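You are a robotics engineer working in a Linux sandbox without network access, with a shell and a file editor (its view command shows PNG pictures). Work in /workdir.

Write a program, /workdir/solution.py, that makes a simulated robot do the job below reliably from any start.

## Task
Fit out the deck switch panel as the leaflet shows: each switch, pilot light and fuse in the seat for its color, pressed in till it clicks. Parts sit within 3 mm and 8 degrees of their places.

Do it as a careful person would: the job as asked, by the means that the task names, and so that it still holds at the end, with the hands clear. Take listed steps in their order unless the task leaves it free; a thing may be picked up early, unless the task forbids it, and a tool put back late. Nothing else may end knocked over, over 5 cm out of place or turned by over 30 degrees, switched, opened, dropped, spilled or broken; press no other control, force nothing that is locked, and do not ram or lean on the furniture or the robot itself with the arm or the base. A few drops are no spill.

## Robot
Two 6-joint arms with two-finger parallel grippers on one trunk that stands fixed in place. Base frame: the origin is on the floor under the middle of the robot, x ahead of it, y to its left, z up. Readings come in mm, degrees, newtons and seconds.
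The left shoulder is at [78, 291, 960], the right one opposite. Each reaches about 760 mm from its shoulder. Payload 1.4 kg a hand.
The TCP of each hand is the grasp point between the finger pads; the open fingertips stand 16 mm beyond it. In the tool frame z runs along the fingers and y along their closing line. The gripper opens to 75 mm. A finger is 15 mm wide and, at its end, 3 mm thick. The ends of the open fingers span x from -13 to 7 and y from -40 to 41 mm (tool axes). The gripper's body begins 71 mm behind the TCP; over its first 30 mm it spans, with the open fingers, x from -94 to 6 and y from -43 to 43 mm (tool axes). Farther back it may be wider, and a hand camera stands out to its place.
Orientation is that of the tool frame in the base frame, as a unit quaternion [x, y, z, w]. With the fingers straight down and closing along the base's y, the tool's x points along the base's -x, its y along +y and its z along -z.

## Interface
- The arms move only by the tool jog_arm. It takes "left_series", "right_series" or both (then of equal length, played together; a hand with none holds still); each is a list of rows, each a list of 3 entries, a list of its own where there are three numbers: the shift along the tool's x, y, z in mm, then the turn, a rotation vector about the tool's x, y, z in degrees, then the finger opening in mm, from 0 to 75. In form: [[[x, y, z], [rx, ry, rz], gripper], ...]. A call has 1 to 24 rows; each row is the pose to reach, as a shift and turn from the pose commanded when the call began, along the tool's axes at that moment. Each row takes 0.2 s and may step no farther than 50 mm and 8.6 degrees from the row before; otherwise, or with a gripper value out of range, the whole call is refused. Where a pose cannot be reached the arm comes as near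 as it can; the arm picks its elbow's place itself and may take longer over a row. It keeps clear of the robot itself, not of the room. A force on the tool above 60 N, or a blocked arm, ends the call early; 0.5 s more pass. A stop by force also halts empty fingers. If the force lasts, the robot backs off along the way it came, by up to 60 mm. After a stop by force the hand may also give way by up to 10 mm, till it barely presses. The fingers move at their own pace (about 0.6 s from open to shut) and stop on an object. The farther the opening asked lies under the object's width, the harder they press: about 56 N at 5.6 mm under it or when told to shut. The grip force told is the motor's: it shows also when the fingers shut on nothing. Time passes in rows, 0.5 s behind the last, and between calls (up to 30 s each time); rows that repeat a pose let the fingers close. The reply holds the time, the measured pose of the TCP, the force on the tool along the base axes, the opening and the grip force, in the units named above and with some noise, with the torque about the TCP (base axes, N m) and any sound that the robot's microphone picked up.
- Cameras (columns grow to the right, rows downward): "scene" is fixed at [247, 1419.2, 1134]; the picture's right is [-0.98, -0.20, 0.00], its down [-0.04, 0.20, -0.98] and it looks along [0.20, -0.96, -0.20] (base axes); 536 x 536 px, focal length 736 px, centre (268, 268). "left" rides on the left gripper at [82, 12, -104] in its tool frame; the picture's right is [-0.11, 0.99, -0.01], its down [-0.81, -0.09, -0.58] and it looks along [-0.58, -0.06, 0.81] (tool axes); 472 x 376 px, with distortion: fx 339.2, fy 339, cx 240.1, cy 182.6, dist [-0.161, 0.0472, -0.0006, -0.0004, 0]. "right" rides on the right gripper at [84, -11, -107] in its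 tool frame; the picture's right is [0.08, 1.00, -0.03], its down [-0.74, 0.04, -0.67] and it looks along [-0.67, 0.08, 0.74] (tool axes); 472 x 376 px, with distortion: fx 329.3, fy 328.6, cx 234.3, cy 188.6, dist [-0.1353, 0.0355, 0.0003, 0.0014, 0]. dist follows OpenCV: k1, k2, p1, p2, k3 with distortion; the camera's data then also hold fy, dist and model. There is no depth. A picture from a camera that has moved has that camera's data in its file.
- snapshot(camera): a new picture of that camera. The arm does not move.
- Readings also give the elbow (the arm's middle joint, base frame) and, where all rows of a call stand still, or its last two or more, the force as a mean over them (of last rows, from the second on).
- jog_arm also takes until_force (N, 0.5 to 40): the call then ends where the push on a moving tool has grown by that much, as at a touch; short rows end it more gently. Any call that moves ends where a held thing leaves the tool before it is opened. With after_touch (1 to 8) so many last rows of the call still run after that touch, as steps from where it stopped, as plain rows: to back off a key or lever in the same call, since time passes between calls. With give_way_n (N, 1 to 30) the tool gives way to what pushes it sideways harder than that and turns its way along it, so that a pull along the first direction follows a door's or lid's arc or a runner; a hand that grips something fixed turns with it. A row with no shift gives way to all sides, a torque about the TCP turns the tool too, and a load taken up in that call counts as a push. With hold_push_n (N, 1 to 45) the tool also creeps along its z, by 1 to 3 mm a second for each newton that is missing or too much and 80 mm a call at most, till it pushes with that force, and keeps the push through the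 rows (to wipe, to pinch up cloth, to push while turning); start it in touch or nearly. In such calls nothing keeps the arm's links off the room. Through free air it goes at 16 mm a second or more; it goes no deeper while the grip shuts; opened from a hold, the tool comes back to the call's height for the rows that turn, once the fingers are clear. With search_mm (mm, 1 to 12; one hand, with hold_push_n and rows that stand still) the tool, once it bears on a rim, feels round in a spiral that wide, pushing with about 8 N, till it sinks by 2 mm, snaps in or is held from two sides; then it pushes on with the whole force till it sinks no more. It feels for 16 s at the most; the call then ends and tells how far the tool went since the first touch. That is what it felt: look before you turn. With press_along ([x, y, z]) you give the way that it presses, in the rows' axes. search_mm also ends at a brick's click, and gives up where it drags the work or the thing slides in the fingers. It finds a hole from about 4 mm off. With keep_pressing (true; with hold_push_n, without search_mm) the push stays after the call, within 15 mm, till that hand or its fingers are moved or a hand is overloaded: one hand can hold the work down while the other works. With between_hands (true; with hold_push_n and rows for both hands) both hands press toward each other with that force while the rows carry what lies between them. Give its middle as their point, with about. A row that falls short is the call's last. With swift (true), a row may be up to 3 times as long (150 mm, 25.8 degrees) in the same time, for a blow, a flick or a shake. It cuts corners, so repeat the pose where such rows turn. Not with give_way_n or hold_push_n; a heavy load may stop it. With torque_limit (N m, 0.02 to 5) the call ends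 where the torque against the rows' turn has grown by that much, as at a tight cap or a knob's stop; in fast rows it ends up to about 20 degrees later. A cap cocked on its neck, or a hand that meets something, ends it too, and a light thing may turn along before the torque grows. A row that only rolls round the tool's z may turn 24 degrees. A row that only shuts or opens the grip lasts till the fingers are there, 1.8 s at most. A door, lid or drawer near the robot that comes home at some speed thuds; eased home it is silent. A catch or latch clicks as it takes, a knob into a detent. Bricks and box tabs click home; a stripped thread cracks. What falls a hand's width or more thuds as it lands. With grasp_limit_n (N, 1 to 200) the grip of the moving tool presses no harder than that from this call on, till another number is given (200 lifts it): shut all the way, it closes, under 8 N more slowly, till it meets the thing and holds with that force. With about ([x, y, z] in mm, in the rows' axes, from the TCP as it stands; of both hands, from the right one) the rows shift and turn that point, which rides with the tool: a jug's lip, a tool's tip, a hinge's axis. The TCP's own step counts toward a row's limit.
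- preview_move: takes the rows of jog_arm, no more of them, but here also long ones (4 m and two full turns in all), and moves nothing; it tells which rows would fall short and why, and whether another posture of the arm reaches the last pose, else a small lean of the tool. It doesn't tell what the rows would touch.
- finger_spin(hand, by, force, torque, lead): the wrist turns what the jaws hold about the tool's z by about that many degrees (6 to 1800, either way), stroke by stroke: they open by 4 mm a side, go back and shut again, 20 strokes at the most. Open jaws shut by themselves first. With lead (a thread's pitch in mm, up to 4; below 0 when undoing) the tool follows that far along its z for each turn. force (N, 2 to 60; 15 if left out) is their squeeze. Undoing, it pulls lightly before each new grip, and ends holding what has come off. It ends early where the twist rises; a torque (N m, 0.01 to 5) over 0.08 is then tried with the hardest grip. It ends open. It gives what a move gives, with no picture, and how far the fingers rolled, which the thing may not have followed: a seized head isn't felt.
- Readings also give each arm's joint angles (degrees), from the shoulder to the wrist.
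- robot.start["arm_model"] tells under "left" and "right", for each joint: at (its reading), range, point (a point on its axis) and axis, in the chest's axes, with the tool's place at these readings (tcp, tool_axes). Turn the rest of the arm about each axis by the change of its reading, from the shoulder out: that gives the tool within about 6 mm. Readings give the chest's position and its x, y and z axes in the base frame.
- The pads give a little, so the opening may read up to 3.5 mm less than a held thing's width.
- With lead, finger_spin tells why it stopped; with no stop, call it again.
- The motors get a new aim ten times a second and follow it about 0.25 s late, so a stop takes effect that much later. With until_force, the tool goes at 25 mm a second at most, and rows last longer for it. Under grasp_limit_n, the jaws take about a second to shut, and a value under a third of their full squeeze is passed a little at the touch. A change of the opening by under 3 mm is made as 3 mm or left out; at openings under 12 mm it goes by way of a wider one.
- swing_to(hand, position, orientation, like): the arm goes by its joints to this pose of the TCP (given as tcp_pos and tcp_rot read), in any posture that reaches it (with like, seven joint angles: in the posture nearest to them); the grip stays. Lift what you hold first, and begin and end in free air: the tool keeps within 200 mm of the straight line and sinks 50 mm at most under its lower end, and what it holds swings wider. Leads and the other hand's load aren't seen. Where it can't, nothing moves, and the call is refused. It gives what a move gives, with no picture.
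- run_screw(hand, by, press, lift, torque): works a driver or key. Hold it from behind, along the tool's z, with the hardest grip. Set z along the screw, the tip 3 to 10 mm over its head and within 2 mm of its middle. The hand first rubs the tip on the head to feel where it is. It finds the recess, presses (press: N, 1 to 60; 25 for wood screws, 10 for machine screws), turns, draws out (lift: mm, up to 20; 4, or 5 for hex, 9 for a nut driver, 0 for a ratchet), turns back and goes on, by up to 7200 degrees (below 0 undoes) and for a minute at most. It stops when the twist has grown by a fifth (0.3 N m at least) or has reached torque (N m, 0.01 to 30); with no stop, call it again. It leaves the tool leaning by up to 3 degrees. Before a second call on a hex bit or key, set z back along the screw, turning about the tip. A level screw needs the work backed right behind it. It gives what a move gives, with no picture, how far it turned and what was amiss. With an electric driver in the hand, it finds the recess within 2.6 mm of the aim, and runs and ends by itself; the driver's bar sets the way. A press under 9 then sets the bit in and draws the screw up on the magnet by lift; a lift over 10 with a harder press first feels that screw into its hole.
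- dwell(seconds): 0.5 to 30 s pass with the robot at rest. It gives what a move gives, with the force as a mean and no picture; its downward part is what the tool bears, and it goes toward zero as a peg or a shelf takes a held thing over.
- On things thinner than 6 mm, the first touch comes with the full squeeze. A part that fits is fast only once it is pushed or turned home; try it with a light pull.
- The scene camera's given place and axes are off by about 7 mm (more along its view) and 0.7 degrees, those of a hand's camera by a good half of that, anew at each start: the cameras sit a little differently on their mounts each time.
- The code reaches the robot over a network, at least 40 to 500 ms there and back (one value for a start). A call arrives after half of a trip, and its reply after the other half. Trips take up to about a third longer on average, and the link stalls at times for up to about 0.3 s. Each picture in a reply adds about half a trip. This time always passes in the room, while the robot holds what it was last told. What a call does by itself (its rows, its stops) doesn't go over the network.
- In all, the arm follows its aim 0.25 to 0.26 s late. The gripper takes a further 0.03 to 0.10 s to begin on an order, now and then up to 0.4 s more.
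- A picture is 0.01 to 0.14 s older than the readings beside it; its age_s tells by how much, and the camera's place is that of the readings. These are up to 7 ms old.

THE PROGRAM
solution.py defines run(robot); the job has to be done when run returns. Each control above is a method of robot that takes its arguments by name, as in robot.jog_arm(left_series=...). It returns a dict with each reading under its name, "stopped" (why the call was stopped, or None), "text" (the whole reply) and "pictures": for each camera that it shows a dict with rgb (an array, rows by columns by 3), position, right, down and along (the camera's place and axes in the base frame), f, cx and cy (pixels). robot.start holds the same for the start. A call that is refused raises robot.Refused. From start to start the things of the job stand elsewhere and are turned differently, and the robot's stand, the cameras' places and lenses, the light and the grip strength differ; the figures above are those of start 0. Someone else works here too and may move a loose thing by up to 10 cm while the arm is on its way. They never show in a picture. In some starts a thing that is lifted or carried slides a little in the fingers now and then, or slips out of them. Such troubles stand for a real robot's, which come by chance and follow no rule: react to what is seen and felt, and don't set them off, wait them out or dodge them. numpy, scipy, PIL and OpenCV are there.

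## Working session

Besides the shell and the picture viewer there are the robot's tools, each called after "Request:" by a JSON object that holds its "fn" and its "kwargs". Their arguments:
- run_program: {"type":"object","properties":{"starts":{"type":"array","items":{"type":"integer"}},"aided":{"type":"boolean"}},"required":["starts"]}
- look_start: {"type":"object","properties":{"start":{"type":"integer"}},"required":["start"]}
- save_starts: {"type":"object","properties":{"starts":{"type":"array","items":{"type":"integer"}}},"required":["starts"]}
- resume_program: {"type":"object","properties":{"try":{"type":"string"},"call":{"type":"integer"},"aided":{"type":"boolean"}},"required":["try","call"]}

Start 0 reads:
t: 0.0
left_tcp_pos: [288.8, 165.4, 980.2]
left_tcp_rot: [0.003, 1.0, -0.003, 0.001]
left_contact_force: [0.2, 0.7, -0.4]
left_moment: [-0.04, -0.01, -0.02]
left_gripper_width: 75.0
left_finger_force: 0.0
left_joint angles: [26.1, 6.8, 0.0, 97.3, 75.6, 89.7, 25.8]
left_elbow: [105.9, 277.1, 1222.0]
right_tcp_pos: [287.9, -423.6, 1001.6]
right_tcp_rot: [0.002, 1.0, -0.004, -0.002]
right_contact_force: [0.7, -0.5, -0.1]
right_moment: [0.0, 0.03, -0.02]
right_gripper_width: 75.0
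right_finger_force: 0.0
right_joint angles: [-24.1, 5.9, 0.0, 93.5, 80.6, 90.6, -24.0]
right_elbow: [102.9, -319.1, 1223.0]
chest position: [-0.1, -0.1, 960.2]
chest axes: [[1.0, 0.0, 0.0], [0.0, 1.0, 0.0], [0.0, 0.0, 1.0]]
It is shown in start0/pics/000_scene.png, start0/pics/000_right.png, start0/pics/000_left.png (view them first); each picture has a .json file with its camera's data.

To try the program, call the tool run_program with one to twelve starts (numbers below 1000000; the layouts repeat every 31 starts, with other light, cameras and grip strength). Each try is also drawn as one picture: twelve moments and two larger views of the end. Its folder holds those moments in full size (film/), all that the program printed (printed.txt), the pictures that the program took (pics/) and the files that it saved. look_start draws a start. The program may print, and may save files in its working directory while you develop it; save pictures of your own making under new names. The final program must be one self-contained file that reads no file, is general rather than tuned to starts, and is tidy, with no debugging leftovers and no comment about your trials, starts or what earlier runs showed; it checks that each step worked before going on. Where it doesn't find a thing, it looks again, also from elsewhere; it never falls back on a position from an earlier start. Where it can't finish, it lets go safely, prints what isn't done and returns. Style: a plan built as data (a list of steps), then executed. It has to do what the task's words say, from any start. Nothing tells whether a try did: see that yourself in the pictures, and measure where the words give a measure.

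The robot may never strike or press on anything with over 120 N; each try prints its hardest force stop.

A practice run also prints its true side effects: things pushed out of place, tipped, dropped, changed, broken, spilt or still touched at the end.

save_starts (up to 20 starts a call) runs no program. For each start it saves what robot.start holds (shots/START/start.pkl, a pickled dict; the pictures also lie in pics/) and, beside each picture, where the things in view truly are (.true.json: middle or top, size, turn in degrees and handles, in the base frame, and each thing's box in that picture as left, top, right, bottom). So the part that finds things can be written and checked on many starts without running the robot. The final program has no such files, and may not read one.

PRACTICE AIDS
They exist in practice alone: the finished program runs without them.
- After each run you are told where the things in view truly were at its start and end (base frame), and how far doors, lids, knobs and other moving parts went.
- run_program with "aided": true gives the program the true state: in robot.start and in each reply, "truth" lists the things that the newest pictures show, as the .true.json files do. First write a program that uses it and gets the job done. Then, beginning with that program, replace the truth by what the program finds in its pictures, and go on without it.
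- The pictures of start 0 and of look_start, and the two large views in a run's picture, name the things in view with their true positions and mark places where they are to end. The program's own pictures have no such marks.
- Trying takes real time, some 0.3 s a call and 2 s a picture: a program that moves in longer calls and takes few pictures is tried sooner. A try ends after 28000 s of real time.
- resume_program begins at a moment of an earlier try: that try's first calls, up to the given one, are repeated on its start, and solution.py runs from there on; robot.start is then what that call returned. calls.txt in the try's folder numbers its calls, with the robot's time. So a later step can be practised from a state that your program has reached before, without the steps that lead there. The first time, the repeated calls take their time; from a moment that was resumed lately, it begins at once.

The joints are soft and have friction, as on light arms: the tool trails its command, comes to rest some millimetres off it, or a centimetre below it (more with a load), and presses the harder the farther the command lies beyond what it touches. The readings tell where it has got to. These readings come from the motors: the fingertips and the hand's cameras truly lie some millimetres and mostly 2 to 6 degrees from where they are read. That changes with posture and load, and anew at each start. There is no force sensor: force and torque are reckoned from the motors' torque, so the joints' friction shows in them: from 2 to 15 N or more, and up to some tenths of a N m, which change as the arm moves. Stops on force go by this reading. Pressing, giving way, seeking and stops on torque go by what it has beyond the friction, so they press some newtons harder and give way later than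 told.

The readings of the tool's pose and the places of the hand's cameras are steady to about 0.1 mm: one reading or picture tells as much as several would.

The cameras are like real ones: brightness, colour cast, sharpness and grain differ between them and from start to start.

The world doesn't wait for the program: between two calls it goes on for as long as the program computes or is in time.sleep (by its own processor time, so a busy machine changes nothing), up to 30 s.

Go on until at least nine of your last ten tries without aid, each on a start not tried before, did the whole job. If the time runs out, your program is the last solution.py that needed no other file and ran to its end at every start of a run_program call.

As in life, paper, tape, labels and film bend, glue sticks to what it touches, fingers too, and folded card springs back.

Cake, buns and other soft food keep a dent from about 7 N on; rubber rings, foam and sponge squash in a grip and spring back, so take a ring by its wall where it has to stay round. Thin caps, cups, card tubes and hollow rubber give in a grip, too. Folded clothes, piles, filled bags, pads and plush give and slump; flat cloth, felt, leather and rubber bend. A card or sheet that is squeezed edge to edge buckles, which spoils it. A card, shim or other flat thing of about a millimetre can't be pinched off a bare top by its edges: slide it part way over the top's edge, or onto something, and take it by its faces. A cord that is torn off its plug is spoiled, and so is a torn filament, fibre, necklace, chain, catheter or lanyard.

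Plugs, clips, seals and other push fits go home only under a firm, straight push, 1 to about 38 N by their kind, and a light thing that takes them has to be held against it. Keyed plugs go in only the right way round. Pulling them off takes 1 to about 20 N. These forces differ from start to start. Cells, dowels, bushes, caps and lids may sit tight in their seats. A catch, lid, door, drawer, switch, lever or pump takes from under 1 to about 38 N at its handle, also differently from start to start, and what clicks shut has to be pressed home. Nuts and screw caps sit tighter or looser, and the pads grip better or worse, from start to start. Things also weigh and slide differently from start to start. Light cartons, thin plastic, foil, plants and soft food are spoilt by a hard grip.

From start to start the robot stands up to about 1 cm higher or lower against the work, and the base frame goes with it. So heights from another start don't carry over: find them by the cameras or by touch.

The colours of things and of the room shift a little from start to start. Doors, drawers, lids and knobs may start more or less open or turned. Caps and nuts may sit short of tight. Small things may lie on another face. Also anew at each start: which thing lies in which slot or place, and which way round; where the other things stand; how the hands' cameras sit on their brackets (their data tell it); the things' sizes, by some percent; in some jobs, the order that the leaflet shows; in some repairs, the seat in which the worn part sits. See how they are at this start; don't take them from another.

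```bash
cd /workdir; ls -laR . | head -50; cat start0/pics/*.json; nproc; free -g; python3 -c "import cv2, scipy, numpy; print(cv2.__version__, scipy.__version__, numpy.__version__)"; pip list 2>/dev/null
```

```text
.:
total 16
drwxr-xr-x  4 agent agent 4096 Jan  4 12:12 .
drwxr-xr-x 22 root  root  4096 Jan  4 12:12 ..
drwxr-xr-x  2 agent agent 4096 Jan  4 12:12 pics
drwxr-xr-x  3 agent agent 4096 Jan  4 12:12 start0

./pics:
total 8
drwxr-xr-x 2 agent agent 4096 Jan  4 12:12 .
drwxr-xr-x 4 agent agent 4096 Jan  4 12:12 ..

./start0:
total 12
drwxr-xr-x 3 agent agent 4096 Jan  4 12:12 .
drwxr-xr-x 4 agent agent 4096 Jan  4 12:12 ..
drwxr-xr-x 2 agent agent 4096 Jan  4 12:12 pics

./start0/pics:
total 896
drwxr-xr-x 2 agent agent   4096 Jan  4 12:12 .
drwxr-xr-x 3 agent agent   4096 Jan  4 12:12 ..
-rw-r--r-- 1 agent agent    275 Jan  1  1970 000_left.json
-rw-r--r-- 1 agent agent 262328 Jan  1  1970 000_left.png
-rw-r--r-- 1 agent agent    271 Jan  1  1970 000_right.json
-rw-r--r-- 1 agent agent 253716 Jan  1  1970 000_right.png
-rw-r--r-- 1 agent agent    196 Jan  1  1970 000_scene.json
-rw-r--r-- 1 agent agent 375091 Jan  1  1970 000_scene.png
{"position": [208.0, 179.3, 1082.6], "right": [0.1117, 0.9938, 0.0023], "down": [0.8063, -0.092, 0.5844], "along": [0.5809, -0.0633, -0.8115], "f": 339.2, "cx": 240.1, "cy": 182.6, "fy": 339.0, "dist": [-0.161, 0.0472, -0.0006, -0.0004, 0], "model": "radial", "age_s": 0.099}{"position": [205.4, -433.2, 1108.3], "right": [-0.081, 0.9964, 0.0248], "down": [0.7392, 0.0434, 0.6721], "along": [0.6687, 0.0728, -0.74], "f": 329.3, "cx": 234.3, "cy": 188.6, "fy": 328.6, "dist": [-0.1353, 0.0355, 0.0003, 0.0014, 0], "model": "radial", "age_s": 0.12}{"position": [247.0, 1419.2, 1134.0], "right": [-0.9797, -0.2006, 0.0], "down": [-0.0399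, 0.1951, -0.98], "along": [0.1966, -0.9601, -0.1991], "f": 736.3, "cx": 268.0, "cy": 268.0, "age_s": 0.121}2
               total        used        free      shared  buff/cache   available
Mem:               3           0           3           0           0           3
Swap:              0           0           0
4.12.0 1.16.1 2.3.5
```

View /workdir/start0/pics/000_scene.png

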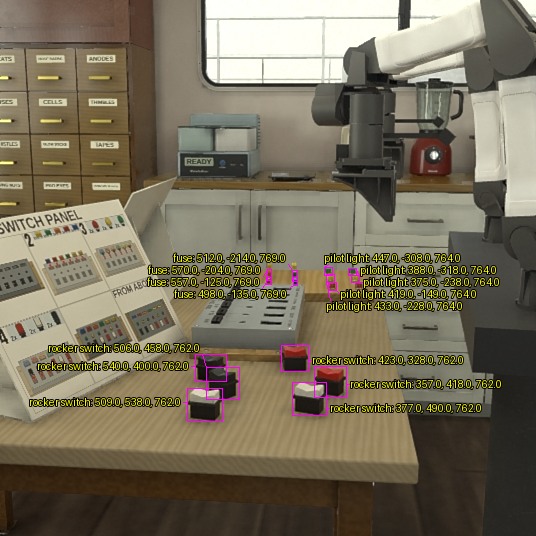

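View /workdir/start0/pics/000_right.png

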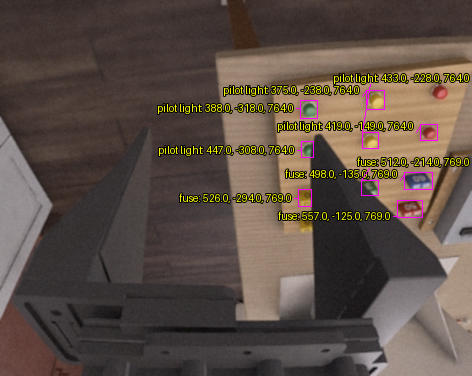

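View /workdir/start0/pics/000_left.png

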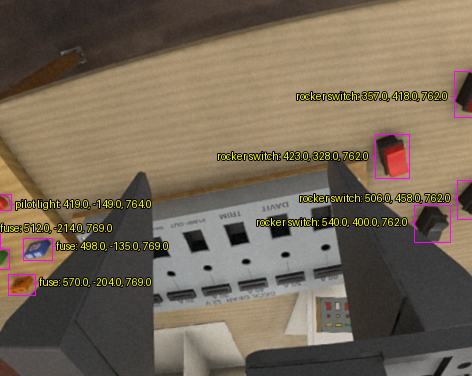

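Request:
{"fn": "save_starts", "kwargs": {"starts": [0,1,2,3,4,5,6,7,8,9,10,11,12,13,14,15,16,17,18,19]}}

```text
shots/0: start.pkl, pics/000_scene.true.json, pics/000_right.true.json, pics/000_left.true.json
shots/1: start.pkl, pics/000_scene.true.json, pics/000_right.true.json, pics/000_left.true.json
shots/2: start.pkl, pics/000_scene.true.json, pics/000_right.true.json, pics/000_left.true.json
shots/3: start.pkl, pics/000_scene.true.json, pics/000_right.true.json, pics/000_left.true.json
shots/4: start.pkl, pics/000_scene.true.json, pics/000_right.true.json, pics/000_left.true.json
shots/5: start.pkl, pics/000_scene.true.json, pics/000_right.true.json, pics/000_left.true.json
shots/6: start.pkl, pics/000_scene.true.json, pics/000_right.true.json, pics/000_left.true.json
shots/7: start.pkl, pics/000_scene.true.json, pics/000_right.true.json, pics/000_left.true.json
shots/8: start.pkl, pics/000_scene.true.json, pics/000_right.true.json, pics/000_left.true.json
shots/9: start.pkl, pics/000_scene.true.json, pics/000_right.true.json, pics/000_left.true.json
shots/10: start.pkl, pics/000_scene.true.json, pics/000_right.true.json, pics/000_left.true.json
shots/11: start.pkl, pics/000_scene.true.json, pics/000_right.true.json, pics/000_left.true.json
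shots/12: start.pkl, pics/000_scene.true.json, pics/000_right.true.json, pics/000_left.true.json
shots/13: start.pkl, pics/000_scene.true.json, pics/000_right.true.json, pics/000_left.true.json
shots/14: start.pkl, pics/000_scene.true.json, pics/000_right.true.json, pics/000_left.true.json
shots/15: start.pkl, pics/000_scene.true.json, pics/000_right.true.json, pics/000_left.true.json
shots/16: start.pkl, pics/000_scene.true.json, pics/000_right.true.json, pics/000_left.true.json
shots/17: start.pkl, pics/000_scene.true.json, pics/000_right.true.json, pics/000_left.true.json
shots/18: start.pkl, pics/000_scene.true.json, pics/000_right.true.json, pics/000_left.true.json
shots/19: start.pkl, pics/000_scene.true.json, pics/000_right.true.json, pics/000_left.true.json
```

```bash
cd /workdir; ls -R shots/0; for c in scene right left; do cat shots/0/pics/000_$c.true.json; echo; done; python3 -c "
import pickle
d=pickle.load(open('shots/0/start.pkl','rb'))
for k,v in d.items():
    if k!='pictures': print(k,v)
for k,v in d['pictures'].items(): print(k,{a:(b if a!='rgb' else b.shape) for a,b in v.items()})
"
```

```text
shots/0:
pics
start.pkl

shots/0/pics:
000_left.json
000_left.png
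000_left.true.json
000_right.json
000_right.png
000_right.true.json
000_scene.json
000_scene.png
000_scene.true.json
{"time_s": 0.0, "things": [{"name": "rocker switch", "centre": [506.0, 458.0, 762.0], "size": [27.0, 40.0, 35.0], "yaw": -120.0, "tilt": 0, "foot_top_z": [744.0, 779.0], "box": [206, 367, 239, 399]}, {"name": "pilot light", "centre": [388.0, -318.0, 764.0], "size": [18.0, 18.0, 30.0], "yaw": 148.0, "tilt": 0, "foot_top_z": [749.0, 779.0], "box": [348, 268, 356, 275]}, {"name": "fuse", "centre": [498.0, -135.0, 769.0], "size": [31.0, 10.0, 37.0], "yaw": 100.0, "tilt": 0, "foot_top_z": [750.0, 787.0], "box": [293, 277, 297, 285]}, {"name": "rocker switch", "centre": [540.0, 400.0, 762.0], "size": [27.0, 40.0, 35.0], "yaw": 75.0, "tilt": 0, "foot_top_z": [744.0, 779.0], "box": [195, 354, 226, 381]}, {"name": "pilot light", "centre": [375.0, -238.0, 764.0], "size": [18.0, 18.0, 30.0], "yaw": 132.0, "tilt": 0, "foot_top_z": [749.0, 779.0], "box": [351, 275, 359, 282]}, {"name": "fuse", "centre": [557.0, -125.0, 769.0], "size": [31.0, 10.0, 37.0], "yaw": -76.0, "tilt": 0, "foot_top_z": [750.0, 787.0], "box": [266, 277, 271, 284]}, {"name": "rocker switch", "centre": [377.0, 490.0, 762.0], "size": [27.0, 40.0, 35.0], "yaw": -101.0, "tilt": 0, "foot_top_z": [744.0, 779.0], "box": [292, 382, 326, 415]}, {"name": "pilot light", "centre": [447.0, -308.0, 764.0], "size": [18.0, 18.0, 30.0], "yaw": -94.0, "tilt": 0, "foot_top_z": [749.0, 779.0], "box": [324, 267, 332, 275]}, {"name": "fuse", "centre": [570.0, -204.0, 769.0], "size": [31.0, 10.0, 37.0], "yaw": -80.0, "tilt": 0, "foot_top_z": [750.0, 787.0], "box": [267, 269, 271, 280]}, {"name": "rocker switch", "centre": [357.0, 418.0, 762.0], "size": [27.0, 40.0, 35.0], "yaw": -106.0, "tilt": 0, "foot_top_z": [744.0,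 779.0], "box": [314, 366, 346, 397]}, {"name": "pilot light", "centre": [419.0, -149.0, 764.0], "size": [18.0, 18.0, 30.0], "yaw": -66.0, "tilt": 0, "foot_top_z": [749.0, 779.0], "box": [328, 282, 336, 290]}, {"name": "fuse", "centre": [512.0, -214.0, 769.0], "size": [31.0, 10.0, 37.0], "yaw": -80.0, "tilt": 0, "foot_top_z": [750.0, 787.0], "box": [292, 270, 297, 281]}, {"name": "rocker switch", "centre": [509.0, 538.0, 762.0], "size": [27.0, 40.0, 35.0], "yaw": 86.0, "tilt": 0, "foot_top_z": [744.0, 779.0], "box": [187, 388, 222, 421]}, {"name": "pilot light", "centre": [433.0, -228.0, 764.0], "size": [18.0, 18.0, 30.0], "yaw": -104.0, "tilt": 0, "foot_top_z": [749.0, 779.0], "box": [326, 274, 334, 282]}, {"name": "fuse", "centre": [526.0, -294.0, 769.0], "size": [31.0, 10.0, 37.0], "yaw": 100.0, "tilt": 0, "foot_top_z": [750.0, 787.0]}, {"name": "rocker switch", "centre": [423.0, 328.0, 762.0], "size": [27.0, 40.0, 35.0], "yaw": -73.0, "tilt": 0, "foot_top_z": [744.0, 779.0], "box": [281, 345, 308, 371]}]}
{"time_s": 0.0, "things": [{"name": "rocker switch", "centre": [506.0, 458.0, 762.0], "size": [27.0, 40.0, 35.0], "yaw": -120.0, "tilt": 0, "foot_top_z": [744.0, 779.0]}, {"name": "pilot light", "centre": [388.0, -318.0, 764.0], "size": [18.0, 18.0, 30.0], "yaw": 148.0, "tilt": 0, "foot_top_z": [749.0, 779.0], "box": [300, 100, 317, 118]}, {"name": "fuse", "centre": [498.0, -135.0, 769.0], "size": [31.0, 10.0, 37.0], "yaw": 100.0, "tilt": 0, "foot_top_z": [750.0, 787.0], "box": [404, 172, 432, 189]}, {"name": "rocker switch", "centre": [540.0, 400.0, 762.0], "size": [27.0, 40.0, 35.0], "yaw": 75.0, "tilt": 0, "foot_top_z": [744.0, 779.0]}, {"name": "pilot light", "centre": [375.0, -238.0, 764.0], "size": [18.0, 18.0, 30.0], "yaw": 132.0, "tilt": 0, "foot_top_z": [749.0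, 779.0], "box": [366, 90, 384, 109]}, {"name": "fuse", "centre": [557.0, -125.0, 769.0], "size": [31.0, 10.0, 37.0], "yaw": -76.0, "tilt": 0, "foot_top_z": [750.0, 787.0], "box": [397, 200, 422, 217]}, {"name": "rocker switch", "centre": [377.0, 490.0, 762.0], "size": [27.0, 40.0, 35.0], "yaw": -101.0, "tilt": 0, "foot_top_z": [744.0, 779.0]}, {"name": "pilot light", "centre": [447.0, -308.0, 764.0], "size": [18.0, 18.0, 30.0], "yaw": -94.0, "tilt": 0, "foot_top_z": [749.0, 779.0], "box": [301, 141, 313, 157]}, {"name": "fuse", "centre": [570.0, -204.0, 769.0], "size": [31.0, 10.0, 37.0], "yaw": -80.0, "tilt": 0, "foot_top_z": [750.0, 787.0]}, {"name": "rocker switch", "centre": [357.0, 418.0, 762.0], "size": [27.0, 40.0, 35.0], "yaw": -106.0, "tilt": 0, "foot_top_z": [744.0, 779.0]}, {"name": "pilot light", "centre": [419.0, -149.0, 764.0], "size": [18.0, 18.0, 30.0], "yaw": -66.0, "tilt": 0, "foot_top_z": [749.0, 779.0], "box": [420, 124, 437, 140]}, {"name": "fuse", "centre": [512.0, -214.0, 769.0], "size": [31.0, 10.0, 37.0], "yaw": -80.0, "tilt": 0, "foot_top_z": [750.0, 787.0], "box": [361, 180, 378, 195]}, {"name": "rocker switch", "centre": [509.0, 538.0, 762.0], "size": [27.0, 40.0, 35.0], "yaw": 86.0, "tilt": 0, "foot_top_z": [744.0, 779.0]}, {"name": "pilot light", "centre": [433.0, -228.0, 764.0], "size": [18.0, 18.0, 30.0], "yaw": -104.0, "tilt": 0, "foot_top_z": [749.0, 779.0], "box": [362, 132, 378, 148]}, {"name": "fuse", "centre": [526.0, -294.0, 769.0], "size": [31.0, 10.0, 37.0], "yaw": 100.0, "tilt": 0, "foot_top_z": [750.0, 787.0], "box": [298, 189, 311, 206]}, {"name": "rocker switch", "centre": [423.0, 328.0, 762.0], "size": [27.0, 40.0, 35.0], "yaw": -73.0, "tilt": 0, "foot_top_z": [744.0, 779.0]}]}
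{"time_s": 0.0, "things": [{"name": "rocker switch", "centre": [506.0, 458.0, 762.0], "size": [27.0, 40.0, 35.0], "yaw": -120.0, "tilt": 0, "foot_top_z": [744.0, 779.0], "box": [457, 180, 493, 219]}, {"name": "pilot light", "centre": [388.0, -318.0, 764.0], "size": [18.0, 18.0, 30.0], "yaw": 148.0, "tilt": 0, "foot_top_z": [749.0, 779.0]}, {"name": "fuse", "centre": [498.0, -135.0, 769.0], "size": [31.0, 10.0, 37.0], "yaw": 100.0, "tilt": 0, "foot_top_z": [750.0, 787.0], "box": [23, 238, 52, 260]}, {"name": "rocker switch", "centre": [540.0, 400.0, 762.0], "size": [27.0, 40.0, 35.0], "yaw": 75.0, "tilt": 0, "foot_top_z": [744.0, 779.0], "box": [414, 205, 450, 242]}, {"name": "pilot light", "centre": [375.0, -238.0, 764.0], "size": [18.0, 18.0, 30.0], "yaw": 132.0, "tilt": 0, "foot_top_z": [749.0, 779.0]}, {"name": "fuse", "centre": [557.0, -125.0, 769.0], "size": [31.0, 10.0, 37.0], "yaw": -76.0, "tilt": 0, "foot_top_z": [750.0, 787.0]}, {"name": "rocker switch", "centre": [377.0, 490.0, 762.0], "size": [27.0, 40.0, 35.0], "yaw": -101.0, "tilt": 0, "foot_top_z": [744.0, 779.0]}, {"name": "pilot light", "centre": [447.0, -308.0, 764.0], "size": [18.0, 18.0, 30.0], "yaw": -94.0, "tilt": 0, "foot_top_z": [749.0, 779.0]}, {"name": "fuse", "centre": [570.0, -204.0, 769.0], "size": [31.0, 10.0, 37.0], "yaw": -80.0, "tilt": 0, "foot_top_z": [750.0, 787.0], "box": [8, 274, 35, 295]}, {"name": "rocker switch", "centre": [357.0, 418.0, 762.0], "size": [27.0, 40.0, 35.0], "yaw": -106.0, "tilt": 0, "foot_top_z": [744.0, 779.0], "box": [454, 71, 492, 117]}, {"name": "pilot light", "centre": [419.0, -149.0, 764.0], "size": [18.0, 18.0, 30.0], "yaw": -66.0, "tilt": 0, "foot_top_z": [749.0, 779.0], "box": [-7, 194, 11, 210]}, {"name": "fuse", "centre": [512.0, -214.0, 769.0], "size": [31.0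, 10.0, 37.0], "yaw": -80.0, "tilt": 0, "foot_top_z": [750.0, 787.0], "box": [-12, 249, 9, 269]}, {"name": "rocker switch", "centre": [509.0, 538.0, 762.0], "size": [27.0, 40.0, 35.0], "yaw": 86.0, "tilt": 0, "foot_top_z": [744.0, 779.0]}, {"name": "pilot light", "centre": [433.0, -228.0, 764.0], "size": [18.0, 18.0, 30.0], "yaw": -104.0, "tilt": 0, "foot_top_z": [749.0, 779.0]}, {"name": "fuse", "centre": [526.0, -294.0, 769.0], "size": [31.0, 10.0, 37.0], "yaw": 100.0, "tilt": 0, "foot_top_z": [750.0, 787.0]}, {"name": "rocker switch", "centre": [423.0, 328.0, 762.0], "size": [27.0, 40.0, 35.0], "yaw": -73.0, "tilt": 0, "foot_top_z": [744.0, 779.0], "box": [375, 134, 409, 178]}]}
stopped None
text t: 0.0
left_tcp_pos: [288.8, 165.4, 980.2]
left_tcp_rot: [0.003, 1.0, -0.003, 0.001]
left_contact_force: [0.2, 0.7, -0.4]
left_moment: [-0.04, -0.01, -0.02]
left_gripper_width: 75.0
left_finger_force: 0.0
left_joint angles: [26.1, 6.8, 0.0, 97.3, 75.6, 89.7, 25.8]
left_elbow: [105.9, 277.1, 1222.0]
right_tcp_pos: [287.9, -423.6, 1001.6]
right_tcp_rot: [0.002, 1.0, -0.004, -0.002]
right_contact_force: [0.7, -0.5, -0.1]
right_moment: [0.0, 0.03, -0.02]
right_gripper_width: 75.0
right_finger_force: 0.0
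right_joint angles: [-24.1, 5.9, 0.0, 93.5, 80.6, 90.6, -24.0]
right_elbow: [102.9, -319.1, 1223.0]
chest position: [-0.1, -0.1, 960.2]
chest axes: [[1.0, 0.0, 0.0], [0.0, 1.0, 0.0], [0.0, 0.0, 1.0]]
t 0.0
left_tcp_pos [288.8, 165.4, 980.2]
left_tcp_rot [0.003, 1.0, -0.003, 0.001]
left_contact_force [0.2, 0.7, -0.4]
left_moment [-0.04, -0.01, -0.02]
left_gripper_width 75.0
left_finger_force 0.0
left_joint angles [26.1, 6.8, 0.0, 97.3, 75.6, 89.7, 25.8]
left_elbow [105.9, 277.1, 1222.0]
right_tcp_pos [287.9, -423.6, 1001.6]
right_tcp_rot [0.002, 1.0, -0.004, -0.002]
right_contact_force [0.7, -0.5, -0.1]
right_moment [0.0, 0.03, -0.02]
right_gripper_width 75.0
right_finger_force 0.0
right_joint angles [-24.1, 5.9, 0.0, 93.5, 80.6, 90.6, -24.0]
right_elbow [102.9, -319.1, 1223.0]
chest position [-0.1, -0.1, 960.2]
chest axes [[1.0, 0.0, 0.0], [0.0, 1.0, 0.0], [0.0, 0.0, 1.0]]
arm_model {'left': {'at': [26.12, 6.76, 0.0, 97.34, 75.64, 89.66, 25.82], 'range': [[-148.0, 173.0], [-88.0, 118.0], [0.0, 0.0], [2.0, 175.0], [-88.0, 88.0], [2.0, 178.0], [-118.0, 118.0]], 'point': [[60.0, 300.0, -40.9], [77.9, 291.2, 0.0], [77.9, 291.2, 0.0], [105.9, 277.5, 262.2], [332.3, 166.4, 260.6], [368.1, 148.9, 186.8], [332.7, 166.1, 151.3]], 'axis': [[0.0, 0.0, -1.0], [0.4402, 0.8979, 0.0], [0.0, 0.0, 0.0], [0.4402, 0.8979, 0.0], [0.4402, 0.8979, 0.0], [0.8979, -0.4402, 0.0044], [-0.0013, 0.0072, 1.0]], 'slides': [False, False, False, False, False, False, False], 'tcp': [288.9, 165.4, 20.3], 'tool_axes': [[-1.0, 0.0053, -0.0014], [0.0053, 1.0, -0.0072], [0.0013, -0.0072, -1.0]]}, 'right': {'at': [-24.14, 5.89, 0.0, 93.52, 80.57, 90.57, -23.98], 'range': [[-148.0, 173.0], [-88.0, 118.0], [0.0, 0.0], [2.0, 175.0], [-88.0, 88.0], [2.0, 178.0], [-118.0, 118.0]], 'point': [[60.0, -300.0, -40.9],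 [78.3, -308.2, 0.0], [78.3, -308.2, 0.0], [103.0, -319.2, 262.6], [332.5, -422.1, 281.8], [368.6, -438.3, 207.8], [332.4, -422.5, 172.5]], 'axis': [[0.0, 0.0, 1.0], [0.409, 0.9125, 0.0], [0.0, 0.0, 0.0], [0.409, 0.9125, 0.0], [0.409, 0.9125, 0.0], [-0.9125, 0.409, -0.0005], [-0.0036, -0.0092, -1.0]], 'slides': [False, False, False, False, False, False, False], 'tcp': [287.9, -423.5, 41.6], 'tool_axes': [[-1.0, 0.0028, 0.0036], [0.0028, 1.0, -0.0093], [-0.0036, -0.0092, -1.0]]}}
scene {'position': array([ 247. , 1419.2, 1134. ]), 'right': array([-0.9797, -0.2006,  0.    ]), 'down': array([-0.0399,  0.1951, -0.98  ]), 'along': array([ 0.1966, -0.9601, -0.1991]), 'f': 736.3, 'cx': 268.0, 'cy': 268.0, 'age_s': 0.121, 'rgb': (536, 536, 3)}
right {'position': array([ 205.4, -433.2, 1108.3]), 'right': array([-0.081 ,  0.9964,  0.0248]), 'down': array([0.7392, 0.0434, 0.6721]), 'along': array([ 0.6687,  0.0728, -0.74  ]), 'f': 329.3, 'cx': 234.3, 'cy': 188.6, 'fy': 328.6, 'dist': array([-0.1353,  0.0355,  0.0003,  0.0014,  0.    ]), 'model': 'radial', 'age_s': 0.12, 'rgb': (376, 472, 3)}
left {'position': array([ 208. ,  179.3, 1082.6]), 'right': array([0.1117, 0.9938, 0.0023]), 'down': array([ 0.8063, -0.092 ,  0.5844]), 'along': array([ 0.5809, -0.0633, -0.8115]), 'f': 339.2, 'cx': 240.1, 'cy': 182.6, 'fy': 339.0, 'dist': array([-0.161 ,  0.0472, -0.0006, -0.0004,  0.    ]), 'model': 'radial', 'age_s': 0.099, 'rgb': (376, 472, 3)}
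```

```bash
cd /workdir; mkdir -p v; cat > mont.py <<'E'
import sys,cv2,numpy as np
def mont(files,out,cols,scale=1.0,crop=None,label=True):
    ims=[]
    for f in files:
        im=cv2.imread(f) if isinstance(f,str) else f
        if crop: im=im[crop[1]:crop[3],crop[0]:crop[2]]
        im=cv2.resize(im,None,fx=scale,fy=scale,interpolation=cv2.INTER_CUBIC if scale>1 else cv2.INTER_AREA)
        if label and isinstance(f,str): cv2.putText(im,f[-32:],(3,12),0,0.4,(0,255,255),1)
        ims.append(im)
    H=max(i.shape[0] for i in ims);W=max(i.shape[1] for i in ims)
    rows=(len(ims)+cols-1)//cols
    M=np.zeros((rows*H,cols*W,3),np.uint8)
    for k,i in enumerate(ims):
        M[k//cols*H:k//cols*H+i.shape[0],k%cols*W:k%cols*W+i.shape[1]]=i
    cv2.imwrite(out,M)
if __name__=='__main__':
    mont(sys.argv[4:],sys.argv[1],int(sys.argv[2]),float(sys.argv[3]))
E
python3 mont.py v/a.png 4 0.9 shots/{0,1,2,3,4,5,6,7,8,9,10,11}/pics/000_scene.png
python3 mont.py v/b.png 4 1 shots/{1,2,3,4,5,6}/pics/000_{right,left}.png
python3 -c "
from mont import *
mont(['shots/0/pics/000_scene.png'],'v/c.png',1,4,(0,170,360,440))"
```

```text
(no output)
```

View /workdir/v/a.png

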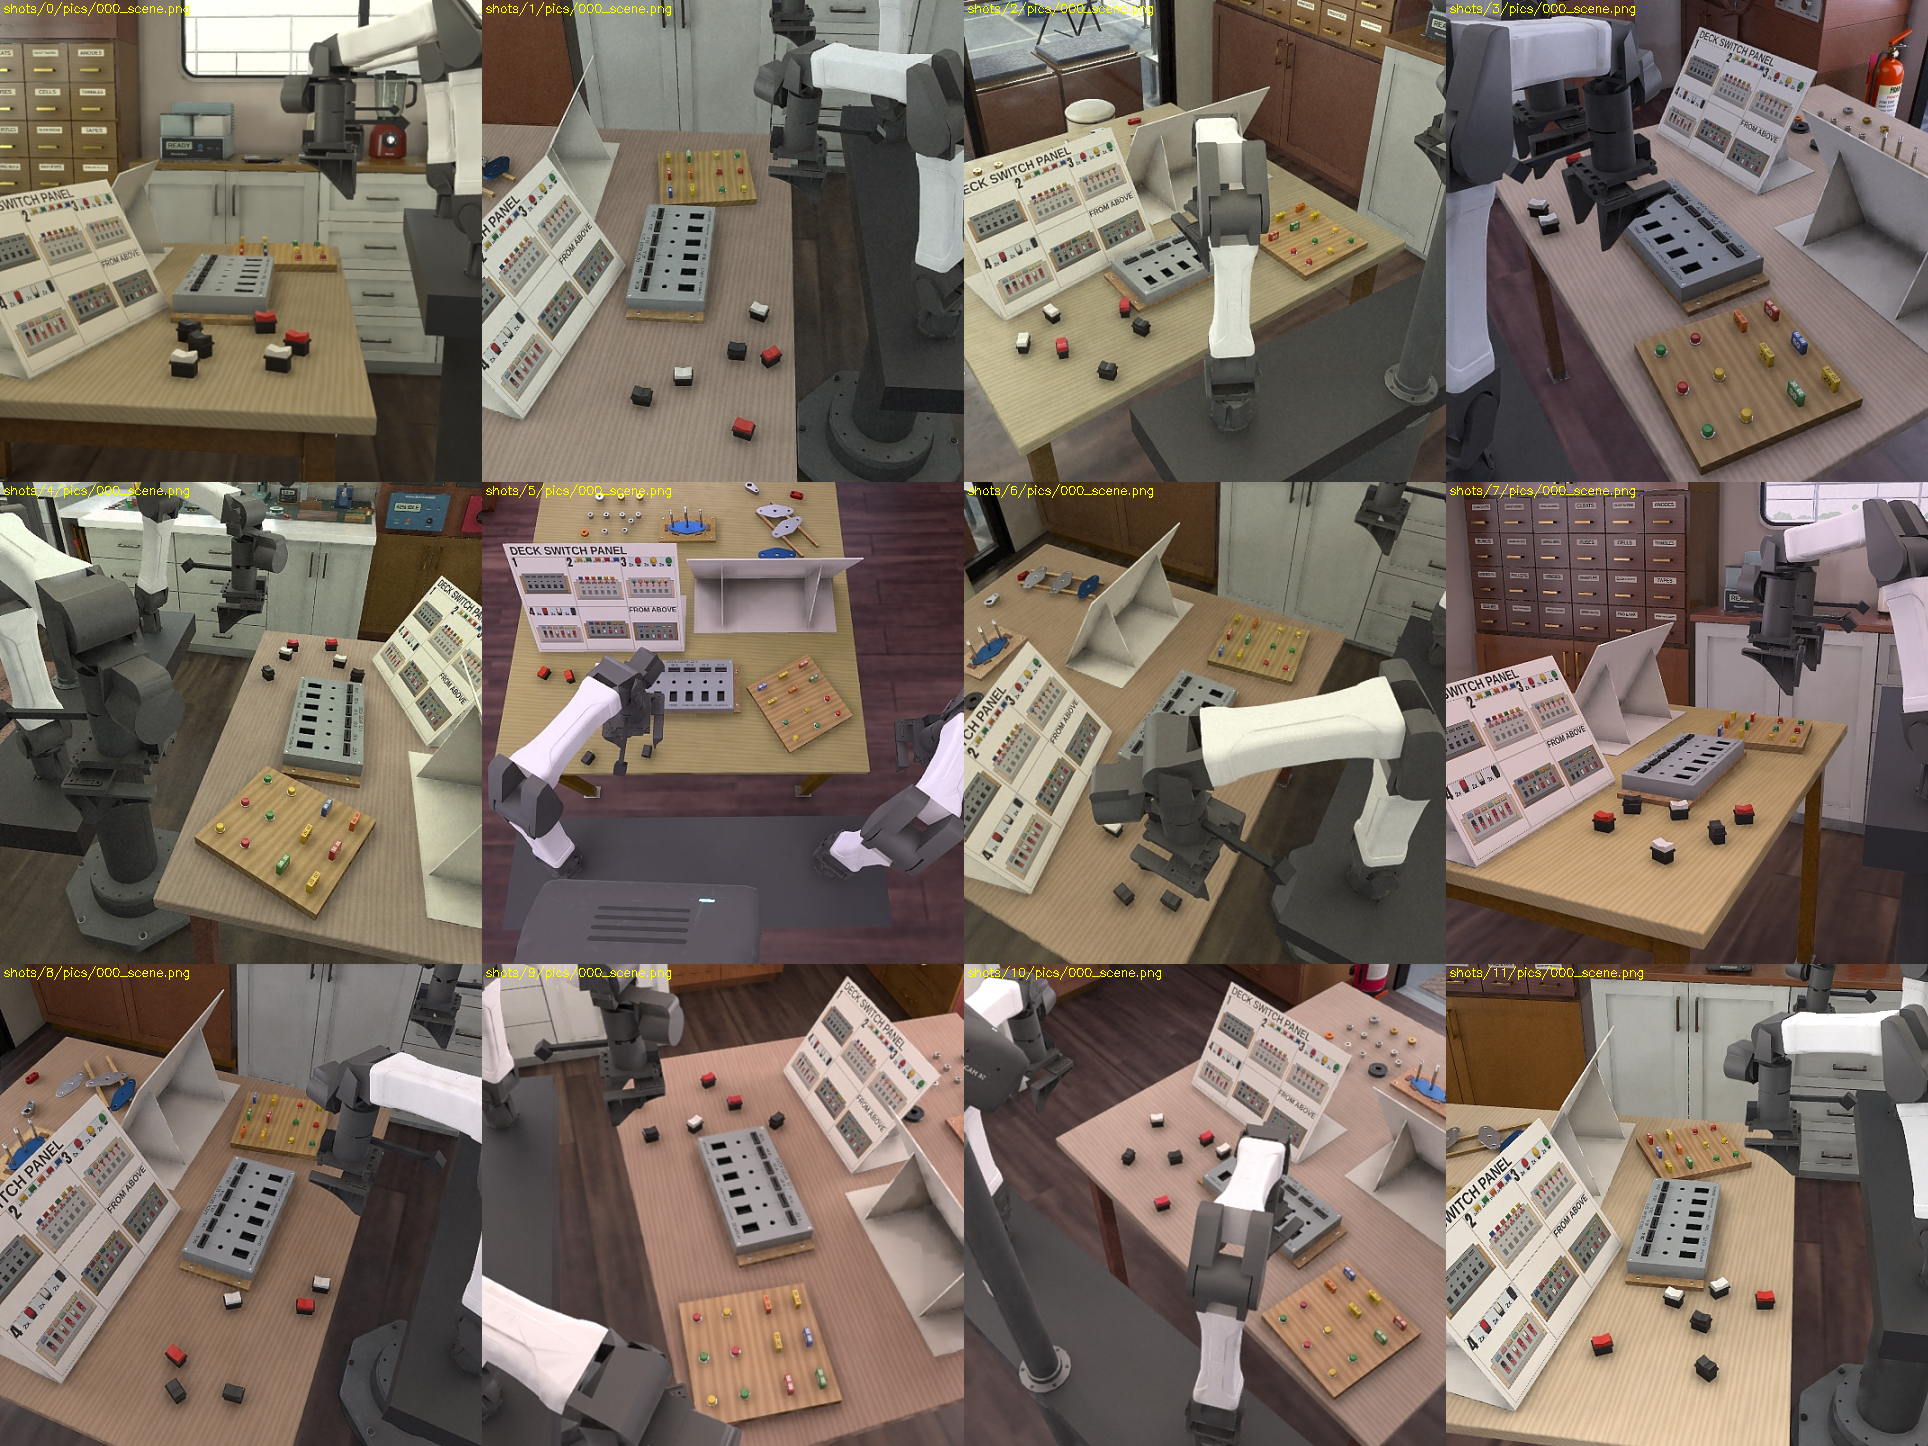

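View /workdir/v/b.png

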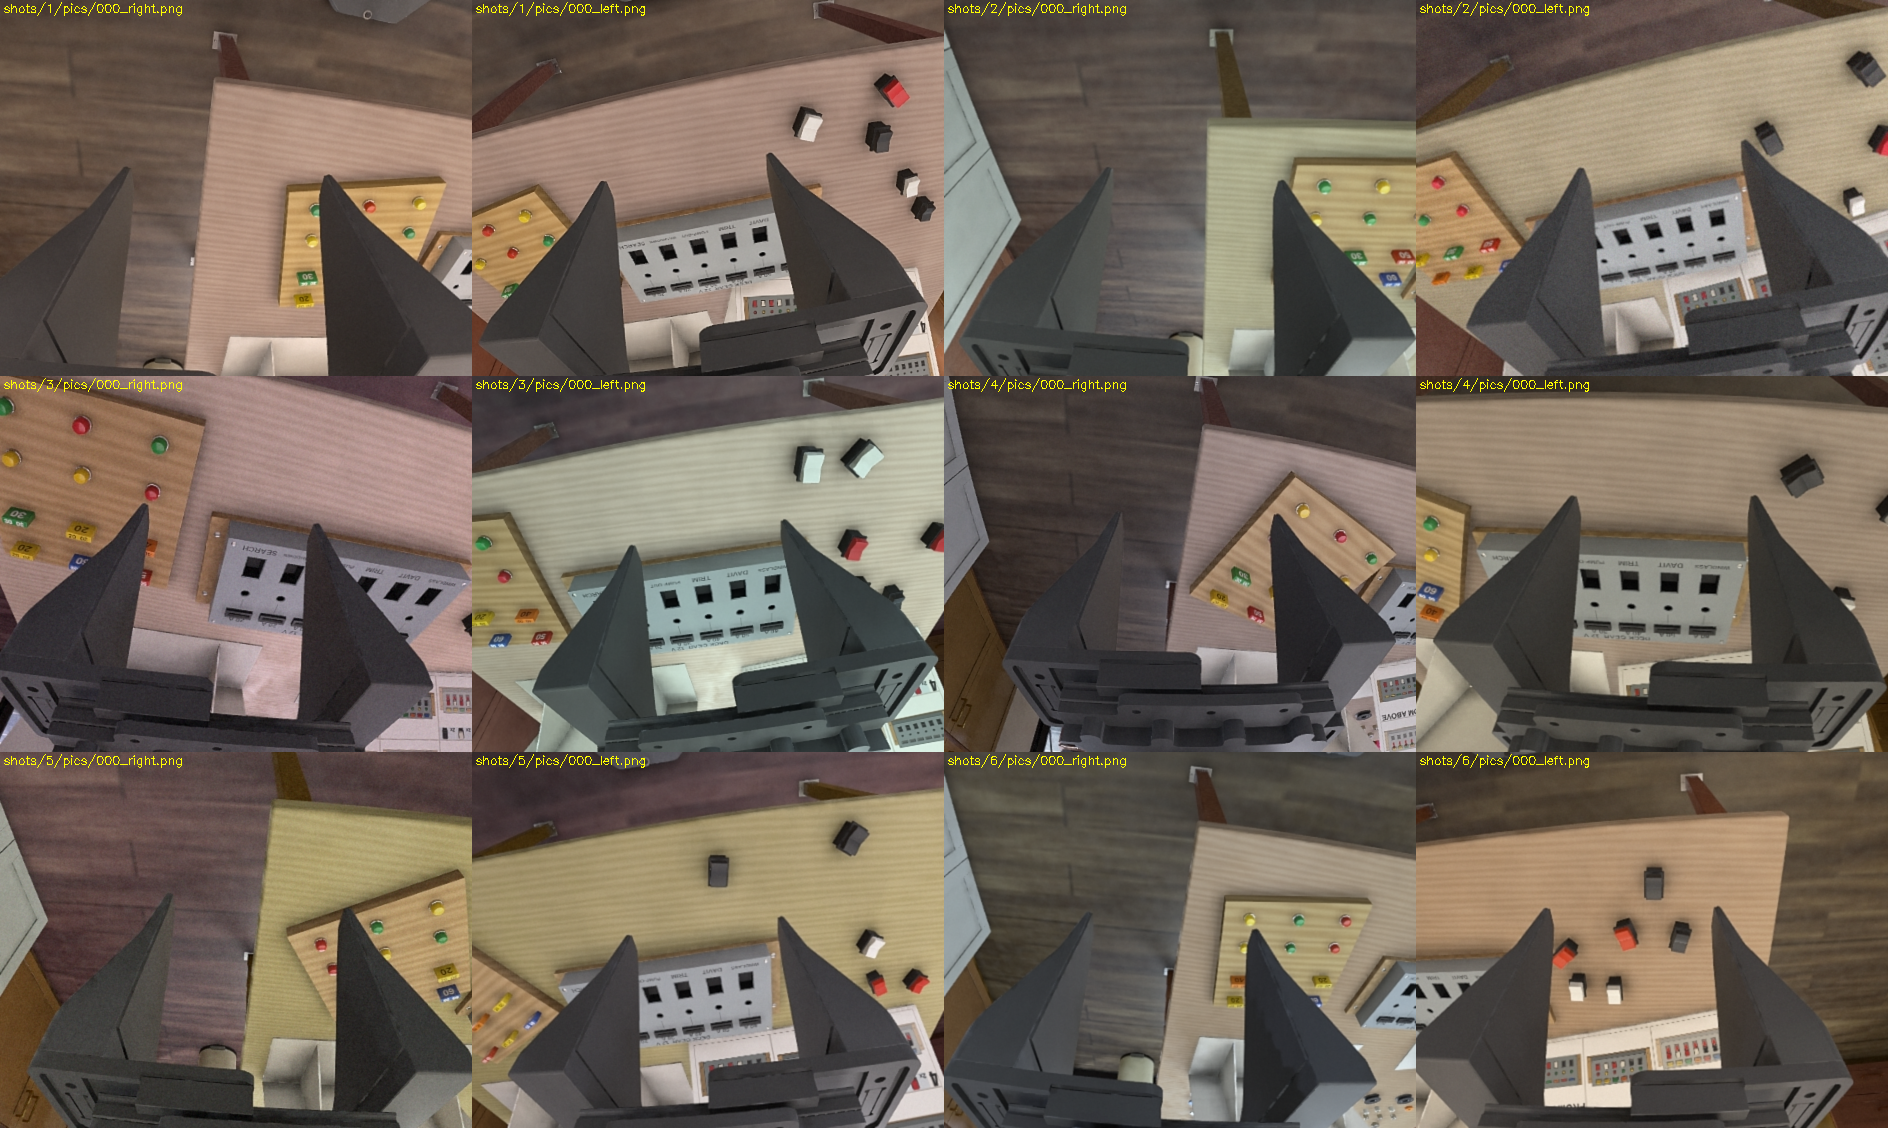

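View /workdir/v/c.png

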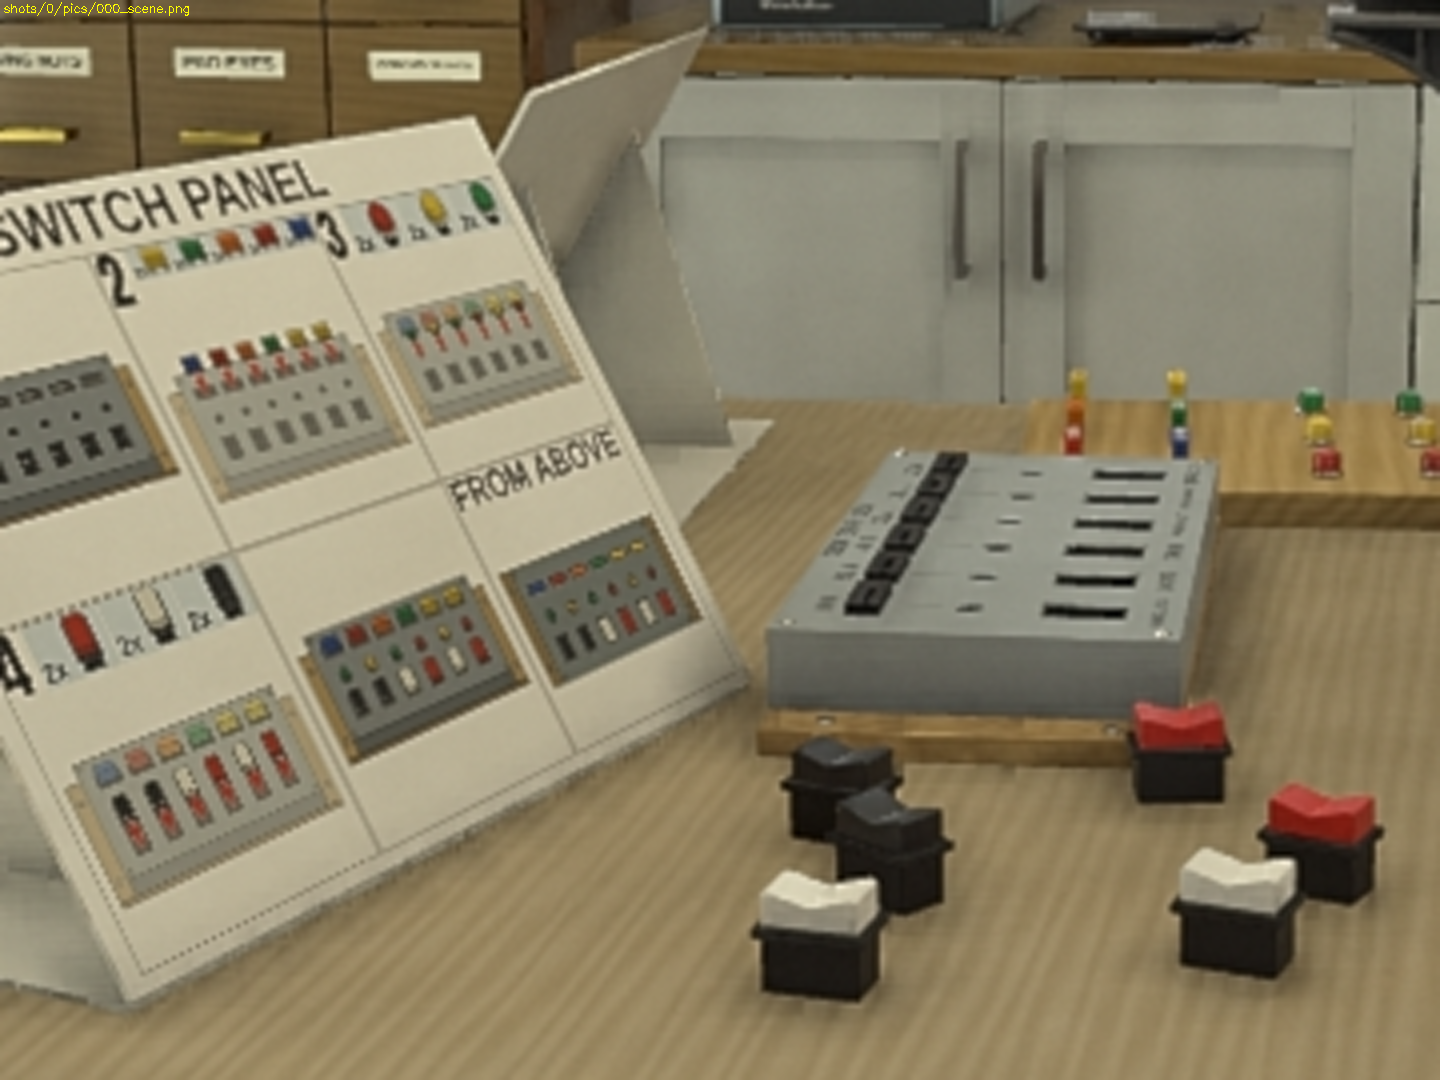

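Request:
{"fn": "save_starts", "kwargs": {"starts": [20,21,22,23,24,25,26,27,28,29,30,31,32,33,34,35,36,62,67,98]}}

```text
shots/20: start.pkl, pics/000_scene.true.json, pics/000_right.true.json, pics/000_left.true.json
shots/21: start.pkl, pics/000_scene.true.json, pics/000_right.true.json, pics/000_left.true.json
shots/22: start.pkl, pics/000_scene.true.json, pics/000_right.true.json, pics/000_left.true.json
shots/23: start.pkl, pics/000_scene.true.json, pics/000_right.true.json, pics/000_left.true.json
shots/24: start.pkl, pics/000_scene.true.json, pics/000_right.true.json, pics/000_left.true.json
shots/25: start.pkl, pics/000_scene.true.json, pics/000_right.true.json, pics/000_left.true.json
shots/26: start.pkl, pics/000_scene.true.json, pics/000_right.true.json, pics/000_left.true.json
shots/27: start.pkl, pics/000_scene.true.json, pics/000_right.true.json, pics/000_left.true.json
shots/28: start.pkl, pics/000_scene.true.json, pics/000_right.true.json, pics/000_left.true.json
shots/29: start.pkl, pics/000_scene.true.json, pics/000_right.true.json, pics/000_left.true.json
shots/30: start.pkl, pics/000_scene.true.json, pics/000_right.true.json, pics/000_left.true.json
shots/31: start.pkl, pics/000_scene.true.json, pics/000_right.true.json, pics/000_left.true.json
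shots/32: start.pkl, pics/000_scene.true.json, pics/000_right.true.json, pics/000_left.true.json
shots/33: start.pkl, pics/000_scene.true.json, pics/000_right.true.json, pics/000_left.true.json
shots/34: start.pkl, pics/000_scene.true.json, pics/000_right.true.json, pics/000_left.true.json
shots/35: start.pkl, pics/000_scene.true.json, pics/000_right.true.json, pics/000_left.true.json
shots/36: start.pkl, pics/000_scene.true.json, pics/000_right.true.json, pics/000_left.true.json
shots/62: start.pkl, pics/000_scene.true.json, pics/000_right.true.json, pics/000_left.true.json
shots/67: start.pkl, pics/000_scene.true.json, pics/000_right.true.json, pics/000_left.true.json
shots/98: start.pkl, pics/000_scene.true.json, pics/000_right.true.json, pics/000_left.true.json
```

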